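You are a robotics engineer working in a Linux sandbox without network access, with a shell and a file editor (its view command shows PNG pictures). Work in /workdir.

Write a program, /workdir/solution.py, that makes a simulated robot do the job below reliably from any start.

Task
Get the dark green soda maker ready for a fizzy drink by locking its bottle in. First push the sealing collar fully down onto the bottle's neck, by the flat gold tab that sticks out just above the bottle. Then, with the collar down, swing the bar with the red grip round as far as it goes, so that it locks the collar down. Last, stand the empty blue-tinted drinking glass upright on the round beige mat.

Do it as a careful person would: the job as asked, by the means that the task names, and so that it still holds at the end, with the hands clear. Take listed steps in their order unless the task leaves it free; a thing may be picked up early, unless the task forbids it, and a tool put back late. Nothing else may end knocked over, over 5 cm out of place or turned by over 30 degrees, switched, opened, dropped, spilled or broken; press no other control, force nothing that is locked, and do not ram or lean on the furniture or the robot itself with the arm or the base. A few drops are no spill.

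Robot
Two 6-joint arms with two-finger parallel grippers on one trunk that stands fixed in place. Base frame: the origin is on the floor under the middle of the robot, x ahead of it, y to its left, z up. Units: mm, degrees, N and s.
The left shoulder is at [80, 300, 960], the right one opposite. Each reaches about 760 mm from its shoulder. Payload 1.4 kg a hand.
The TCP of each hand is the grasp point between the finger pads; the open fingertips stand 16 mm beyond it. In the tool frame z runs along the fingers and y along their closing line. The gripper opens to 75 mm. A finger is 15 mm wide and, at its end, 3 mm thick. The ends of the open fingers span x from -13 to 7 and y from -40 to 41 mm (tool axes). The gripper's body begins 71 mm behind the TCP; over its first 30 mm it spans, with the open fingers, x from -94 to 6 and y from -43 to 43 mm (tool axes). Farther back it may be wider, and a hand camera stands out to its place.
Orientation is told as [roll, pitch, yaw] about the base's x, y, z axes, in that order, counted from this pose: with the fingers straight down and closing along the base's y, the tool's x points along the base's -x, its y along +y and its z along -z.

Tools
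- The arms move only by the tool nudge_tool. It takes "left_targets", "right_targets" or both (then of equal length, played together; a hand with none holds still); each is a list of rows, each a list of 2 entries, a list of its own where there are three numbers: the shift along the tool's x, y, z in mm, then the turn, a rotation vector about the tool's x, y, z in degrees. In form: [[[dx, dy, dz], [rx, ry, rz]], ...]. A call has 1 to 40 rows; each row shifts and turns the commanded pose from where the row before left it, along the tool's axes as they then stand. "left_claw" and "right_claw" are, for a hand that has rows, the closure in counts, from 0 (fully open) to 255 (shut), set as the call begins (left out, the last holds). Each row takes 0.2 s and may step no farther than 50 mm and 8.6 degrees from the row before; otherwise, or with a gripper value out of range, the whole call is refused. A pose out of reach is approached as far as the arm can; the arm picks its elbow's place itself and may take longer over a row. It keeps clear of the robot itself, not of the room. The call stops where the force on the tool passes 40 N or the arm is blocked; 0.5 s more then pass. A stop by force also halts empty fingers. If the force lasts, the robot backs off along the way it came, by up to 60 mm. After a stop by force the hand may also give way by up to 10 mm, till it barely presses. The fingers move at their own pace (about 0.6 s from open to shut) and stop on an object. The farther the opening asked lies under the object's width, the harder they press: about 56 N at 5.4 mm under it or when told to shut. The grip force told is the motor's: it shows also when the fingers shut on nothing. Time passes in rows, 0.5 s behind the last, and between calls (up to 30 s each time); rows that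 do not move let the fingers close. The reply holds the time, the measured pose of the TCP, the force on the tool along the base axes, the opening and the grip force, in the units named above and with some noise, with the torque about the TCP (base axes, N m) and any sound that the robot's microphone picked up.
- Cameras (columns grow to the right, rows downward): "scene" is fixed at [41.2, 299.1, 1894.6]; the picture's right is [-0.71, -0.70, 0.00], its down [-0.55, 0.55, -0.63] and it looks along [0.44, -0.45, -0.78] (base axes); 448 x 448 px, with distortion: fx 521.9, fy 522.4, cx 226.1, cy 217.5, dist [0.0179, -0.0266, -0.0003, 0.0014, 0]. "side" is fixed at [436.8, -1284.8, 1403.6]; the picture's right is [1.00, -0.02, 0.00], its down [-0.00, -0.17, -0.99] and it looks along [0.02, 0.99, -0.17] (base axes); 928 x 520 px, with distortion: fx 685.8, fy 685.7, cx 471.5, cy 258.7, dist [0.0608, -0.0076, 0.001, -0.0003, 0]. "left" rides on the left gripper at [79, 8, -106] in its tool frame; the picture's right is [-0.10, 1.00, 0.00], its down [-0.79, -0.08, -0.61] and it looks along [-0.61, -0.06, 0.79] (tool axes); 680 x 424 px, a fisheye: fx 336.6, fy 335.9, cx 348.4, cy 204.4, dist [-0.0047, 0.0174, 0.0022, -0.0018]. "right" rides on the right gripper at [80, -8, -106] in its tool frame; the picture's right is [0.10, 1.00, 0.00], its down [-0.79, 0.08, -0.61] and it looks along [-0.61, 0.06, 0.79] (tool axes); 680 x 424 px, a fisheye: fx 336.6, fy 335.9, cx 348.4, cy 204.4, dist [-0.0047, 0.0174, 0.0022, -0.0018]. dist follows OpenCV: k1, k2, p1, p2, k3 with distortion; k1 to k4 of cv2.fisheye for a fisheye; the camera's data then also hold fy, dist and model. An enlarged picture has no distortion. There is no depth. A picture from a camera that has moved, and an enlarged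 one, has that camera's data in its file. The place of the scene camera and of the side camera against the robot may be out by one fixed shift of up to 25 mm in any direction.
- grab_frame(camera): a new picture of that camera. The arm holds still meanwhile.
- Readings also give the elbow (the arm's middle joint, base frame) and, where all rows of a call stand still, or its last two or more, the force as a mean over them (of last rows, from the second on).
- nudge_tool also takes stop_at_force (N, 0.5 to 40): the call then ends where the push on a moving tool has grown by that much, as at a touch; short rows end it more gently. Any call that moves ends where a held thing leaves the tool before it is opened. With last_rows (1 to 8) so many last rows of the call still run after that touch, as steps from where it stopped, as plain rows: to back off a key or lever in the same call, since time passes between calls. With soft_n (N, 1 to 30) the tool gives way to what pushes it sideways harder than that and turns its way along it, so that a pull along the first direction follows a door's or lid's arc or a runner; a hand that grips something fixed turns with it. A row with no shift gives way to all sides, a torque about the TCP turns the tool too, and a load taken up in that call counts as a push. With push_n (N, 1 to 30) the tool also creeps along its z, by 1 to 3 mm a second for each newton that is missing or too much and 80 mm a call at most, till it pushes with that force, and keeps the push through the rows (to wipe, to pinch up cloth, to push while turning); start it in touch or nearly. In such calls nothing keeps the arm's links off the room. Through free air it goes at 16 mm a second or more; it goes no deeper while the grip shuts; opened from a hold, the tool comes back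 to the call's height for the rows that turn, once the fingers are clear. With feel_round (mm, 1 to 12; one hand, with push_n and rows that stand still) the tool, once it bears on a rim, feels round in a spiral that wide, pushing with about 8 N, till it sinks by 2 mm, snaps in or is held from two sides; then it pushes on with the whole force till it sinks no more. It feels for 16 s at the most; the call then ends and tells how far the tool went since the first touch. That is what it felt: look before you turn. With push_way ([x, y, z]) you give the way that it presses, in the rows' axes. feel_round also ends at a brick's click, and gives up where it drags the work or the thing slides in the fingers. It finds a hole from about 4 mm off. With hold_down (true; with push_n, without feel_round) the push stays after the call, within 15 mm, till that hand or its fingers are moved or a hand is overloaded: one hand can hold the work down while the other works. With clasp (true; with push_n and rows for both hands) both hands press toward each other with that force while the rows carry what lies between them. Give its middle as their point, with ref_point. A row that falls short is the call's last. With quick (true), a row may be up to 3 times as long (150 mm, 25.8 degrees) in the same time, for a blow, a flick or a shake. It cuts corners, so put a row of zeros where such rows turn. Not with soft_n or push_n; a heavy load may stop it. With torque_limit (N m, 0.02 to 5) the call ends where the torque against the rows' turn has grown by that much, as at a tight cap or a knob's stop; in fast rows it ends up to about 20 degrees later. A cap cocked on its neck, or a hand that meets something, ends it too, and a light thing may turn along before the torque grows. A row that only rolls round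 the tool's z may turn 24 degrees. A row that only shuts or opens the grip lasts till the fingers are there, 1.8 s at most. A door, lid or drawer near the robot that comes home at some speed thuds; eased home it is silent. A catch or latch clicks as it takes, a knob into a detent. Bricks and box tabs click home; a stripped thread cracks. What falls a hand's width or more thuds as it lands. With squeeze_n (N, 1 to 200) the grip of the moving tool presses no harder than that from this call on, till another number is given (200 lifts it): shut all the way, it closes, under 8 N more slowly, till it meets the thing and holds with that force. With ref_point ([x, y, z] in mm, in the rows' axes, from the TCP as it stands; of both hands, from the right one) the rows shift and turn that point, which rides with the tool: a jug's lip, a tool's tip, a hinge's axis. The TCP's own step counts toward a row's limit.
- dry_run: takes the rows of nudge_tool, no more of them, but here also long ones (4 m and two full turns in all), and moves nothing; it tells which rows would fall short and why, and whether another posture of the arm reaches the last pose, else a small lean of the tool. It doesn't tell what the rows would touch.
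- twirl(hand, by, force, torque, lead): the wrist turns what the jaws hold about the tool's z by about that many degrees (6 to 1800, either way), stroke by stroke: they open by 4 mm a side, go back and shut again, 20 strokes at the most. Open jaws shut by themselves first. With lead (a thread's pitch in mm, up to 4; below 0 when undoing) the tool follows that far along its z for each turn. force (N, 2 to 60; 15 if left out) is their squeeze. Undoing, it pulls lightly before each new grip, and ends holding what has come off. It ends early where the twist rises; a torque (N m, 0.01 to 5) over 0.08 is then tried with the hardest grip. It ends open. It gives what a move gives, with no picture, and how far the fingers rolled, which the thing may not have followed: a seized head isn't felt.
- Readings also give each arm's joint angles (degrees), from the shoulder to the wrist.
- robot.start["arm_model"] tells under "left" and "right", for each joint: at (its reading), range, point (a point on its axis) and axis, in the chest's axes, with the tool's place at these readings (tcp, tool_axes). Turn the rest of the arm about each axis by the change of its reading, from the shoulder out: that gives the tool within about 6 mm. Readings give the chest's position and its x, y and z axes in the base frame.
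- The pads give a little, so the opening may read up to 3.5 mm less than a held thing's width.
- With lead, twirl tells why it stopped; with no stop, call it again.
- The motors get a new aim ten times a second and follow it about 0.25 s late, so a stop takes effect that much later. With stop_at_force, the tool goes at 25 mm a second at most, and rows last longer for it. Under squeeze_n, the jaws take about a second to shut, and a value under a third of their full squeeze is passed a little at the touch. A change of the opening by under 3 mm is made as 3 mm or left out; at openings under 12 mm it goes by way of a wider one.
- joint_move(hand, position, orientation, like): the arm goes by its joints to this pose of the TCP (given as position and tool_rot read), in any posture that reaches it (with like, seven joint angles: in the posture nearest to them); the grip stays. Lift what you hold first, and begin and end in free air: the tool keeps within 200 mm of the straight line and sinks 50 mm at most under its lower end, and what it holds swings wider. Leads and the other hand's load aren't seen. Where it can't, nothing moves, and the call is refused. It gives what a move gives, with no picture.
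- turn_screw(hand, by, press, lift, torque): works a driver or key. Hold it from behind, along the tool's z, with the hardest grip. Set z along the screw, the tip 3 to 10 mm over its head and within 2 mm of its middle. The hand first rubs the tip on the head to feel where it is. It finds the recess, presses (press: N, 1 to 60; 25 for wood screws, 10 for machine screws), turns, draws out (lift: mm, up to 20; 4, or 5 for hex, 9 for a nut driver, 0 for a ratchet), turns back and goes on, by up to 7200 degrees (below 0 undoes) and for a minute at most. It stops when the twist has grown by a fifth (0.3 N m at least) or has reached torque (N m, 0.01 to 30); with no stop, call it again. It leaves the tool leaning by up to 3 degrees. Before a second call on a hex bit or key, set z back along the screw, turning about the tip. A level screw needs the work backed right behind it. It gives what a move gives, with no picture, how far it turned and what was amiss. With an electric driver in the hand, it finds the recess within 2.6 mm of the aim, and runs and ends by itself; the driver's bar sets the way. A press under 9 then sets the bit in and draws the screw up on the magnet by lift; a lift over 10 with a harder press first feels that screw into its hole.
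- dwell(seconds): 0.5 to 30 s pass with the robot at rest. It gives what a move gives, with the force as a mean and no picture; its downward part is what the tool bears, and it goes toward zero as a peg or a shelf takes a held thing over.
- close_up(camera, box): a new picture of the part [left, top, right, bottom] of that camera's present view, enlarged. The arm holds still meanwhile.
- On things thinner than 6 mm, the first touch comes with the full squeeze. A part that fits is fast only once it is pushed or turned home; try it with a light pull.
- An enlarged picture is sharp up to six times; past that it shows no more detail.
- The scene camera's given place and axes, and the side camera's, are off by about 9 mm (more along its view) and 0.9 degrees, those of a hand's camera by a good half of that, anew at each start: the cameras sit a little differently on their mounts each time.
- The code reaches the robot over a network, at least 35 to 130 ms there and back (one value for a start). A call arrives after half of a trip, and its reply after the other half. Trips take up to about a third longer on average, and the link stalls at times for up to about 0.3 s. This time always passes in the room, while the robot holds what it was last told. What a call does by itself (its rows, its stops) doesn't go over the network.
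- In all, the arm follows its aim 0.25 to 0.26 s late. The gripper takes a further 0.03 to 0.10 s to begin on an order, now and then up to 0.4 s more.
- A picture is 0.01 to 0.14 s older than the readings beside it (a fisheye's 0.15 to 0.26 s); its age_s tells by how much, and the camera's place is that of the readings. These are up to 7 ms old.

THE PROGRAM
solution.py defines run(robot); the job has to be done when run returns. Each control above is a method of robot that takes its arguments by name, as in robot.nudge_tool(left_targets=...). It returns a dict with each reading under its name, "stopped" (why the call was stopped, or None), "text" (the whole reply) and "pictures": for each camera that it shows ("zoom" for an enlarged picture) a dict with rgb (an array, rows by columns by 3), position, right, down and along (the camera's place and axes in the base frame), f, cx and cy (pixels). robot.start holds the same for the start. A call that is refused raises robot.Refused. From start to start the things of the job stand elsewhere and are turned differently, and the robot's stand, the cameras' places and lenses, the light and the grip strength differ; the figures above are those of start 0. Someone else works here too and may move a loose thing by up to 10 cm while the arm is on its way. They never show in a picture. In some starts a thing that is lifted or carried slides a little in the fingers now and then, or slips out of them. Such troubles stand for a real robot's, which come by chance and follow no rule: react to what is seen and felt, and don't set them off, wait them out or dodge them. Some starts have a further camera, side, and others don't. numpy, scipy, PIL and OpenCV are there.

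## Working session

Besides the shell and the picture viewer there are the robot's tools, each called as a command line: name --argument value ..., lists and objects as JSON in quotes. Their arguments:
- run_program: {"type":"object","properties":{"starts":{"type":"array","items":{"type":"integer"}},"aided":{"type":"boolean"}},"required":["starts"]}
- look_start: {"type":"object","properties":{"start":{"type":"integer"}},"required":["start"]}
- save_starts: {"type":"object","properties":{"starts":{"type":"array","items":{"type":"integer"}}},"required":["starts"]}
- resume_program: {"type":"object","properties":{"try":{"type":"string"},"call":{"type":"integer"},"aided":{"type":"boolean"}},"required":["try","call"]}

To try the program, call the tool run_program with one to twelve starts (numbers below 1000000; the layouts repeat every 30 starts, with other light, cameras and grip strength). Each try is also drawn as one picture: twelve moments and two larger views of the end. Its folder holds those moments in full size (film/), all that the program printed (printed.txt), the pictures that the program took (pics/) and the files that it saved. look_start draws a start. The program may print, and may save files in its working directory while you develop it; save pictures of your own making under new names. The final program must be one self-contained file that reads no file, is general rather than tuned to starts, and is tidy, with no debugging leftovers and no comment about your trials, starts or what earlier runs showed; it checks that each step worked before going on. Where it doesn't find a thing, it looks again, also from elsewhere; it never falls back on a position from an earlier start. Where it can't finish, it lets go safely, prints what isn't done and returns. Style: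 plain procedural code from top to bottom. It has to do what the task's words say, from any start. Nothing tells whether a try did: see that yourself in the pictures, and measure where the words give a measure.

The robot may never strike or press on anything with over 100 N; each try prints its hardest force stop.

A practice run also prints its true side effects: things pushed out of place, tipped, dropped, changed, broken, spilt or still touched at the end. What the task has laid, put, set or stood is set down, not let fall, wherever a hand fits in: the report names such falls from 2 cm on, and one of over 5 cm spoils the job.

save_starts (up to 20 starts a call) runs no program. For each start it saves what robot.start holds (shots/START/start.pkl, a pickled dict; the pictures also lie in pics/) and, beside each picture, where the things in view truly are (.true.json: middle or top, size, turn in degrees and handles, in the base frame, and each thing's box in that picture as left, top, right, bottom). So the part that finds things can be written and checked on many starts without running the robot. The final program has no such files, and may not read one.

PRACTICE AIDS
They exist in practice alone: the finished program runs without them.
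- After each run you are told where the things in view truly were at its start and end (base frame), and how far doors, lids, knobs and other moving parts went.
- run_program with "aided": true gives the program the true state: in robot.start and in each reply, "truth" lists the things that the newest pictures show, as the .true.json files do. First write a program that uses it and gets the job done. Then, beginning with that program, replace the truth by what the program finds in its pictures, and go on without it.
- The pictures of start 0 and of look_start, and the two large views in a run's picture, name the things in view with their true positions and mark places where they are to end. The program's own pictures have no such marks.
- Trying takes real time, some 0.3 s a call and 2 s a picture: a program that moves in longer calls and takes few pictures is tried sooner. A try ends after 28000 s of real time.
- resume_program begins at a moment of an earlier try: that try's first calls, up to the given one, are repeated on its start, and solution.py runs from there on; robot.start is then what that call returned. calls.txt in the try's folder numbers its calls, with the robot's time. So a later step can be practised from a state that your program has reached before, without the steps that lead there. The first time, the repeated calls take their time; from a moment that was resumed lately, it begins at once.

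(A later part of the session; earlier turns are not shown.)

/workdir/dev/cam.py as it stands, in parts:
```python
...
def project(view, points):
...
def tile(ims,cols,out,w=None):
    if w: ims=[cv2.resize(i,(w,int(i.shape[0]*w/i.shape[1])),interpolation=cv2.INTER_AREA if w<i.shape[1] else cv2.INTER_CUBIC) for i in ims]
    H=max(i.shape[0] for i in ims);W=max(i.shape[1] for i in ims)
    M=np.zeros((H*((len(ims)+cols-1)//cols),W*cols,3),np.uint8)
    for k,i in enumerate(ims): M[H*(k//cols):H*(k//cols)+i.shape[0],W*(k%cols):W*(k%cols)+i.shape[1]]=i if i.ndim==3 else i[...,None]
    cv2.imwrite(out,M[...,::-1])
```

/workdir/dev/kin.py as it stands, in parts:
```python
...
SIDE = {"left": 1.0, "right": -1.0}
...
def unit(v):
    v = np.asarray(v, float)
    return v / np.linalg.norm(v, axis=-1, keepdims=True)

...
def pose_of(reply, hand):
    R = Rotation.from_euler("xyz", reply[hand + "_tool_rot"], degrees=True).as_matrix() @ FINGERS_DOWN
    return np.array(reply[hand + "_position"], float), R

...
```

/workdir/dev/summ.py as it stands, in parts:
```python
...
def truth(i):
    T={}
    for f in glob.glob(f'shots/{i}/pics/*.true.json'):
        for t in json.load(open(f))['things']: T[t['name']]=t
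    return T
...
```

```bash
cd /workdir; cat > dev/dims.py <<'E'
import pickle,json,glob
from kin import *; from cam import *
from scipy.optimize import least_squares
from scipy.ndimage import map_coordinates
np.set_printoptions(precision=1,suppress=True,linewidth=150)
def load(f):
    v={k:(np.array(x) if isinstance(x,list) else x) for k,x in json.load(open(f[:-4]+'.json')).items()}; v['rgb']=cv2.imread(f)[...,::-1].copy(); return v
L=pickle.load(open('runs/007_start0/log.pkl','rb'))
V=[(load('runs/003_start14/pics/001_zoom.png'),[630,200,935]),(load('runs/003_start14/pics/003_zoom.png'),[630,200,935]),(load('runs/003_start19/pics/001_zoom.png'),[580,50,935]),(load('runs/003_start19/pics/003_zoom.png'),[580,50,935])]
V+=[(l['pic'],[630,100,935]) for l in L if l['tag']=='maker' and l['hand'] in('scene','side')]
k=np.arange(200)+.5; SPH=np.stack([np.sqrt(1-(1-k/100)**2)*np.cos(k*2.39996),np.sqrt(1-(1-k/100)**2)*np.sin(k*2.39996),1-k/100],1)
def box(lo,hi,r): return np.where(SPH>0,np.array(hi)-r,np.array(lo)+r)+r*SPH
a=np.linspace(0,2*np.pi,40,endpoint=False); C=np.stack([np.cos(a),np.sin(a),0*a],1)
def cyl(c,r,z0,z1): return np.vstack([C*r+[c[0],c[1],z0],C*r+[c[0],c[1],z1]])
D0=dict(hx0=-38,hx1=140,hy=42,hz0=263,hr=16,tx=-85,ty=18,tz=4,gr=7,gh=13,bx=20,by=22,bz=322)
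def parts(d):
    return [box([d['hx0'],-d['hy'],d['hz0']],[d['hx1'],d['hy'],315],d['hr']),box([d['tx'],-d['ty'],254-d['tz']],[-15,d['ty'],254+d['tz']],2),cyl([-38.6,-86.3],d['gr'],275-d['gh'],275+d['gh']),box([10-d['bx'],-d['by'],315],[10+d['bx'],d['by'],d['bz']],2),box([-60,-62,0],[145,62,18],6)]
def outline(P,cam,n=60):
    w=unit(P.mean(0)-cam);u=unit(np.cross(w,[0.1,0.2,1]));v=np.cross(w,u);d=P-cam
    xy=np.stack([d@u,d@v],1)/(d@w)[:,None]; i=cv2.convexHull(xy.astype(np.float32)*1000,returnPoints=False)[:,0]; i=np.append(i,i[0])
    s=np.r_[0,np.cumsum(np.linalg.norm(np.diff(xy[i],axis=0),axis=1))]; t=np.interp((np.arange(n)+.5)/n*s[-1],s,np.arange(len(s))); j=t.astype(int)
    return i[j],i[j+1],(t-j)[:,None]
if __name__=='__main__':
  X=[]
  for v,o in V:
    im=v['rgb'].astype(float); red=(im[...,0]>2.8*im[...,1])&(im[...,0]>60)
    n,lab,st,cen=cv2.connectedComponentsWithStats(red.astype(np.uint8)); c=cen[1+np.argmax(st[1:,4])]
    g=np.array(o)+[-38.6,-86.3,275]; e=(c-project(v,g))*((g-v['position'])@v['along'])/v['f']
    X.append(np.r_[o+e[0]*v['right']+e[1]*v['down'],0,0,0])
  X0=np.array(X); x=np.r_[list(D0.values()),X0.ravel()].astype(float); nd=len(D0)
  W=lambda P,p:P@Rotation.from_rotvec(np.radians(p[3:])).as_matrix().T+p[:3]
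  for it,rng in enumerate([20,16,12,10,8,6,5,4,4,3]):
    Ps=parts(dict(zip(D0,x))); obs=[]
    for m,(v,o) in enumerate(V):
        im=cv2.GaussianBlur(v['rgb'].astype(np.float32),(0,0),.8); l=np.log(im+6); rg=l[...,0]-l[...,1]; gb=l[...,1]-l[...,2]
        green=np.clip((-rg-.0)/.15,0,1)*np.clip(gb/.15,0,1); gold=np.exp(-((rg-.25)/.13)**2-((gb-.5)/.25)**2); red=np.clip((rg-.7)/.4,0,1)
        for k,(P,lk) in enumerate(zip(Ps,[green,gold,red,gold,green])):
            Pw=W(P,x[nd+6*m:nd+6*m+6]); i,j,t=outline(Pw,v['position']); Q=Pw[i]*(1-t)+Pw[j]*t; uv=project(v,Q); tn=unit(project(v,Pw[j])-project(v,Pw[i])); nr=tn[:,::-1]*[1,-1]; nr*=np.sign(((uv-uv.mean(0))*nr).sum(1))[:,None]
            s=np.arange(-rng,rng+.1,.25); S=lambda M,o:map_coordinates(M,np.moveaxis((uv[:,None]+nr[:,None]*(s+o)[None,:,None])[...,::-1],-1,0),order=1,mode='nearest')
            gr=np.sqrt(sum((S(im[...,c],.5)-S(im[...,c],-.5))**2 for c in range(3))); ct=np.clip(S(lk,-2.5)-S(lk,2.5),0,1); r=np.sqrt(gr)*ct; b=r.argmax(1); ok=(r.max(1)>.8)&(uv>3).all(1)&(uv<np.array(im.shape[1::-1])-3).all(1)
            if k==1: ok&=(P[i]*(1-t)+P[j]*t)[:,0]<-50
            obs.append((m,k,i[ok],j[ok],t[ok],nr[ok],(uv+nr*s[b][:,None])[ok]))
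    def res(x):
        Ps=parts(dict(zip(D0,x))); r=[((project(V[m][0],W(Ps[k][i]*(1-t)+Ps[k][j]*t,x[nd+6*m:nd+6*m+6]))-u)*nr).sum(1) for m,k,i,j,t,nr,u in obs]
        return np.concatenate(r+[((x[nd:].reshape(-1,6)-X0)/[15,15,15,1,1,1]).ravel()])
    x=least_squares(res,x,loss='cauchy',f_scale=rng/5,max_nfev=10).x
  print({k:round(float(a),1) for k,a in zip(D0,x)}); print(x[nd:].reshape(-1,6)-np.array([np.r_[o,0,0,0] for v,o in V]),np.median(np.abs(res(x))))
  ims=[]
  for m,(v,o) in enumerate(V):
    im=v['rgb'].copy()
    for P in parts(dict(zip(D0,x)))+[box([68,-48,18],[132,48,263],2)]:
        Pw=W(P,x[nd+6*m:nd+6*m+6]); i,j,t=outline(Pw,v['position'])
        for a in project(v,Pw[i]*(1-t)+Pw[j]*t): cv2.circle(im,tuple(np.round(a).astype(int).tolist()),1,(0,255,255),-1)
    c=max(0,im.shape[1]//2-350) if im.shape[1]>500 else 0
    ims.append(im[:,c:c+700])
  tile([ims[i] for i in(0,2,3,5)],2,'pics/m.png',520)
E
python3 dev/dims.py
```

```text
{'hx0': -39.9, 'hx1': 138.6, 'hy': 44.0, 'hz0': 263.4, 'hr': 18.1, 'tx': -83.5, 'ty': 17.7, 'tz': 3.6, 'gr': 6.7, 'gh': 11.8, 'bx': 19.7, 'by': 20.0, 'bz': 322.0}
[[-21.1  -2.    8.5   1.   -0.3  -0.9]
 [-10.1   7.3  -3.1   0.1  -0.2   0.1]
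 [-12.6  14.2  22.3   0.7  -0.    1.3]
 [ 14.   13.8   0.6   0.3  -0.1  -0.7]
 [  9.2  18.2  31.3   0.9  -1.7   0.7]
 [ 10.5   1.9  10.1   0.4  -0.5   0.1]] 0.37386959345298587
```

View /workdir/pics/m.png

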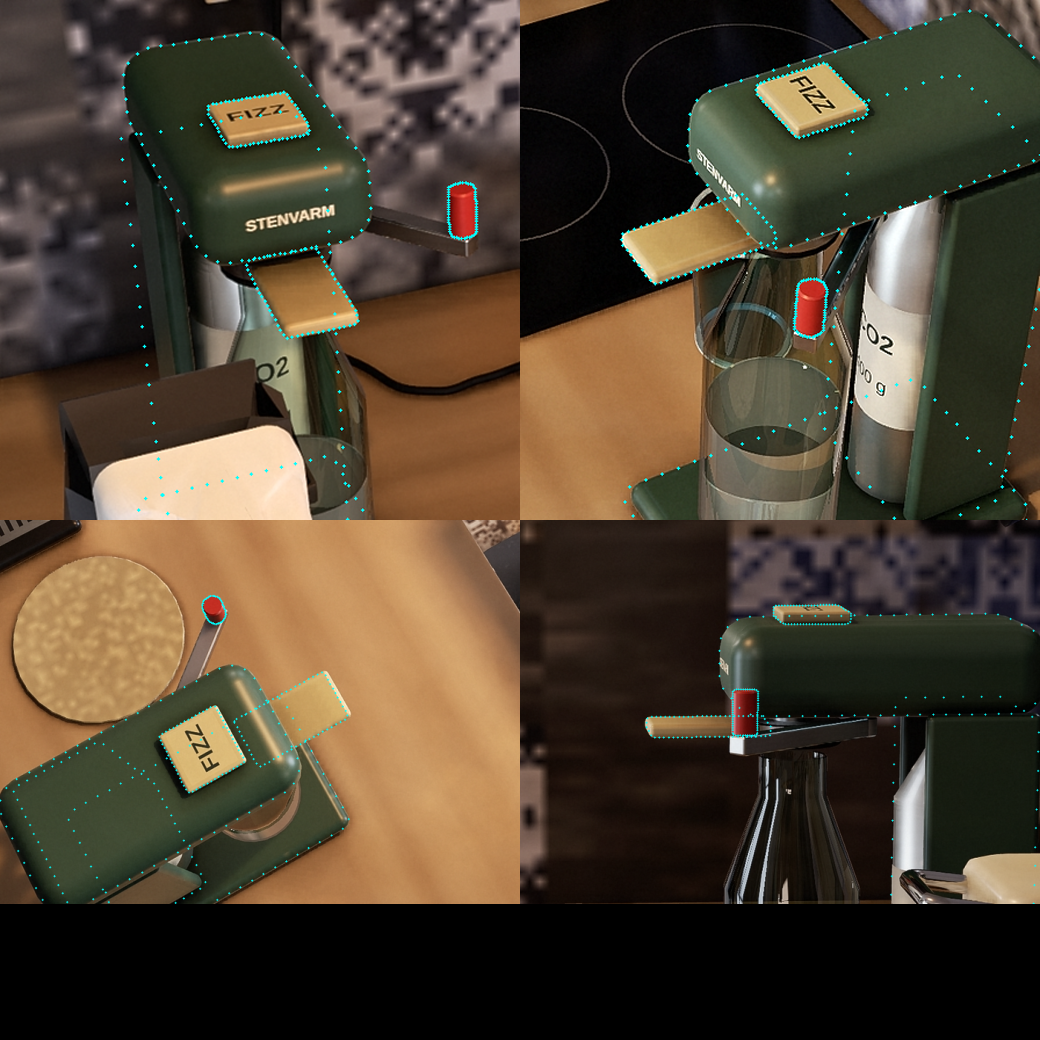

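```bash
cd /workdir; cat > dev/fing.py <<'E'
import pickle
from kin import *; from cam import *
from scipy.optimize import least_squares
from scipy.ndimage import map_coordinates
np.set_printoptions(precision=2,suppress=True,linewidth=150)
V=[]
for i in range(30):
    s=pickle.load(open(f'shots/{i}/start.pkl','rb'))
    for h in SIDE:
        p,R=pose_of(s,h); v=dict(s['pictures'][h]); v['position']=(v['position']-p)@R
        for k in('right','down','along'): v[k]=v[k]@R
        v['w']=s[h+'_grip_width']/2; v['l']=np.log(cv2.GaussianBlur(v['rgb'][...,0].astype(np.float32),(0,0),.7)+40); V.append(v)
# control points: inner edge (x,z) on the pad plane, outer edge (thickness,z)
c0=np.array([6,15, -6,16, -25,-4, -45,-26,  2.5, 8, 15, 23.])
def model(c,w):
    I=np.array([[c[0],0,c[1]],[c[2],0,c[3]],[c[4],0,c[5]],[c[6],0,c[7]]]);O=np.array([[c[0],c[8],c[1]],[6,c[9],-8],[6,c[10],-32],[6,c[11],-55]])
    P=[];T=[]
    path=np.vstack([I[::-1],O])
    for sg in(-1,1):
        for a,b,n in zip(path[:-1],path[1:],(6,6,5,3,8,8,6)):
            for t in (np.arange(n)+1)/(n+1): P.append((a+(b-a)*t+[0,w,0])*[1,sg,1]); T.append(unit(b-a)*[1,sg,1]*sg)
    return np.array(P),np.array(T)
S=lambda M,uv:map_coordinates(M,np.moveaxis(uv[...,::-1],-1,0),order=1,mode='nearest')
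def W(P,x,v): return (P+x[:3]-v['position'])@Rotation.from_rotvec(np.radians(x[3:])).as_matrix().T+v['position']
X=[]
for v in V:
    P,T=model(c0,v['w']); uv=project(v,P); tn=unit(project(v,P+T)-uv); nr=tn[:,::-1]*[1,-1]
    g=np.stack(np.meshgrid(*[np.arange(-12,12.1,1.5)]*3),-1).reshape(-1,3); U=project(v,P+g[:,None])
    sc=np.clip(S(v['l'],U+nr*2.5)-S(v['l'],U-nr*2.5),-.4,.4).mean(1); X.append(np.r_[g[sc.argmax()],0,0,0])
X=np.array(X);c=c0.copy()
for rng in(8,6,4,3,3,3):
    obs=[]
    for v,x in zip(V,X):
        P,T=model(c,v['w']); uv=project(v,W(P,x,v)); tn=unit(project(v,W(P+T,x,v))-uv); nr=tn[:,::-1]*[1,-1]
        s=np.arange(-rng,rng+.1,.2); U=uv[:,None]+nr[:,None]*s[:,None]; r=np.exp(S(v['l'],U+nr[:,None]*.7))-np.exp(S(v['l'],U-nr[:,None]*.7)); obs.append((nr*(r.max(1)>8)[:,None],uv+nr*s[r.argmax(1)][:,None]))
    one=lambda c,x,v,o:np.r_[((project(v,W(model(c,v['w'])[0],x,v))-o[1])*o[0]).sum(1)/.7,x/[3,3,3,.3,.3,.3]]
    from scipy.sparse import lil_matrix
    n=len(one(c,X[0],V[0],obs[0])); A=lil_matrix((n*60+12,12+360)); A[:,:12]=1
    for k in range(60): A[k*n:k*n+n,12+6*k:18+6*k]=1
    r=least_squares(lambda z:np.concatenate([one(z[:12],z[12+6*k:18+6*k],V[k],obs[k]) for k in range(60)]+[(z[:12]-c0)/2]),np.r_[c,X.ravel()],jac_sparsity=A,loss='soft_l1',max_nfev=8)
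    c=r.x[:12];X=r.x[12:].reshape(-1,6)
print(c,np.median(np.abs(r.fun)));print(X.mean(0),X.std(0),np.abs(X).max(0))
ims=[]
for v,x in list(zip(V,X))[:4]:
    im=cv2.resize(v['rgb'],None,fx=2,fy=2)
    for a in project(v,W(model(c,v['w'])[0],x,v)): cv2.circle(im,tuple(np.round(a*2+.5).astype(int).tolist()),1,(0,255,0),-1)
    ims.append(im[250:660,220:1160])
tile(ims[:2],1,'pics/m.png')
E
time python3 dev/fing.py
```

```text
[  5.21  19.88  -5.82  19.77 -18.62   5.25 -40.66 -27.93   2.9    7.09  17.15  26.41] 0.26024114917985686
[ 1.11 -0.65 -4.76  0.11 -0.03 -0.  ] [4.64 3.13 5.8  0.22 0.33 0.25] [13.22  7.18 19.53  0.62  0.98  1.37]
real	0m47.425s
user	0m47.301s
sys	0m0.279s
```

View /workdir/pics/m.png

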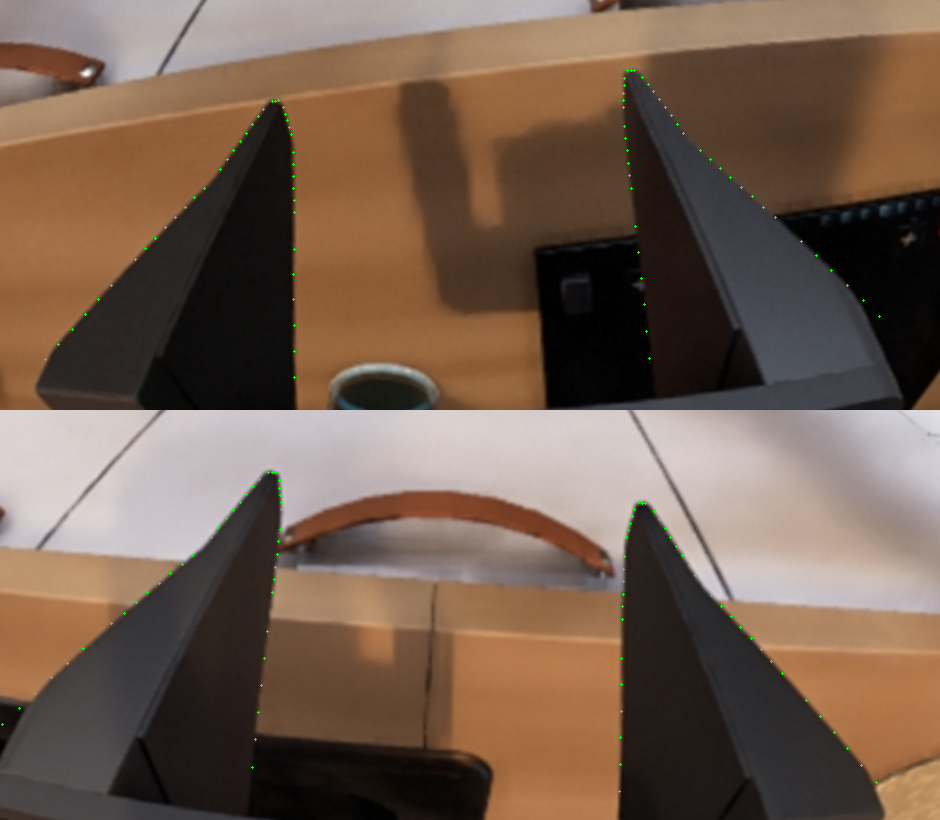

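```bash
cd /workdir; cat > dev/t3.py <<'E'
import pickle
from kin import *; from cam import *; from summ import truth
np.set_printoptions(precision=2,suppress=True,linewidth=150)
ims=[]
def maps(rgb):
    l=np.log(cv2.GaussianBlur(rgb.astype(np.float32),(0,0),.8)+4); return l[...,0]-l[...,1],l[...,1]-l[...,2],l
out=[]
for i in range(30):
    s=pickle.load(open(f'shots/{i}/start.pkl','rb'));T=truth(i); v=s['pictures']['scene']; rg,gb,l=maps(v['rgb'])
    M=np.array(T['round table mat']['centre']); o=np.array(T['soda bottle']['centre']); o[2]=935
    row=[]
    for P in (M,o+[-140,0,0],o+[85,0,300]):
        u,w=project(v,P).astype(int); sl=np.s_[max(0,w-3):w+4,max(0,u-3):u+4]; row+=[np.median(rg[sl]),np.median(gb[sl]),np.median(l[sl][...,1])]
    out.append(row)
print(np.percentile(out,[3,15,50,85,97],axis=0))
L=pickle.load(open('runs/007_start0/log.pkl','rb'))
P=[pickle.load(open(f'shots/4/start.pkl','rb'))['pictures']['scene']['rgb'][100:380]]+[[l['pic']['rgb'] for l in L if l['tag']==t and l['hand'] in SIDE][k] for t,k in(('mat',1),('maker',1),('glass',6))]
for r in P:
    rg,gb,l=maps(r); ims+=[r,np.clip((rg+.4)*220,0,255).astype(np.uint8),np.clip((gb+.3)*220,0,255).astype(np.uint8)]
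tile(ims,3,'pics/m.png',440)
E
python3 dev/t3.py
```

```text
Traceback (most recent call last):
  File "/workdir/dev/t3.py", line 10, in <module>
    M=np.array(T['round table mat']['centre']); o=np.array(T['soda bottle']['centre']); o[2]=935
                                                           ~^^^^^^^^^^^^^^^
KeyError: 'soda bottle'
```

View /workdir/pics/m.png

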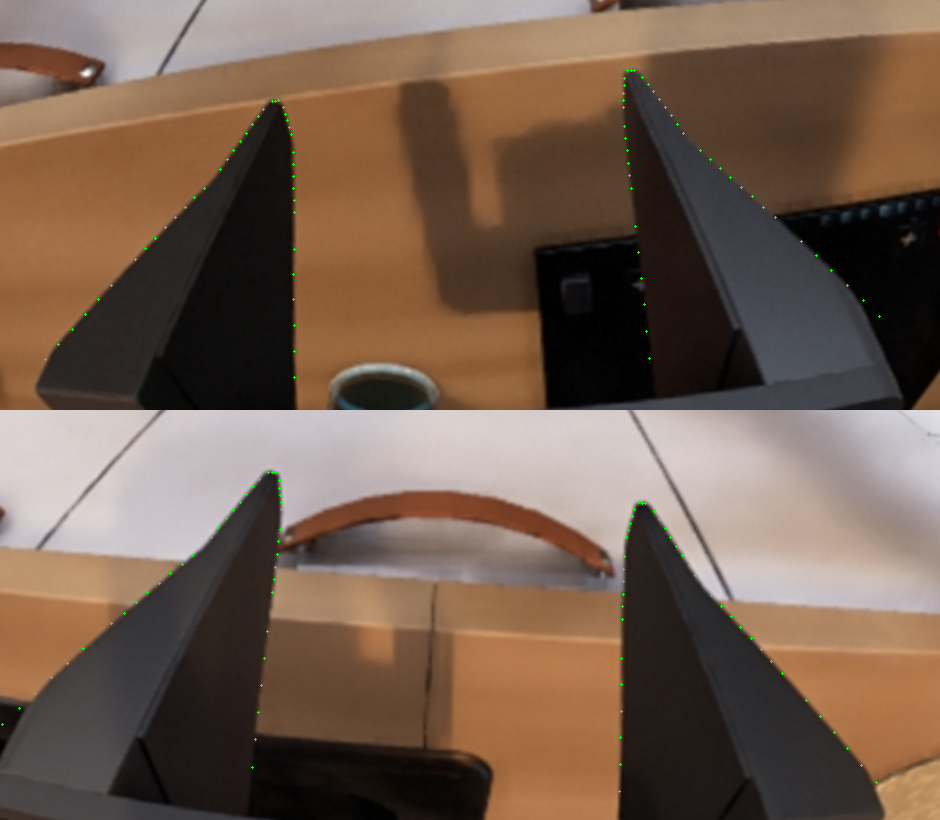

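```bash
cd /workdir; sed -i "s/o=np.array(T\['soda bottle'\]\['centre'\])/o=np.array(T['soda maker sealing collar']['centre'])+[19,0,0]/" dev/t3.py; rm pics/m.png; python3 dev/t3.py
```

```text
[[ 0.23  0.36  4.39  0.15  0.22  4.11 -0.26  0.37  3.41]
 [ 0.3   0.46  4.44  0.36  0.46  4.33 -0.22  0.4   3.54]
 [ 0.31  0.48  4.53  0.41  0.49  4.46 -0.18  0.46  3.71]
 [ 0.37  0.52  4.69  0.45  0.52  4.61 -0.14  0.54  3.79]
 [ 0.39  0.52  4.98  0.48  0.53  5.26 -0.03  0.57  3.97]]
```

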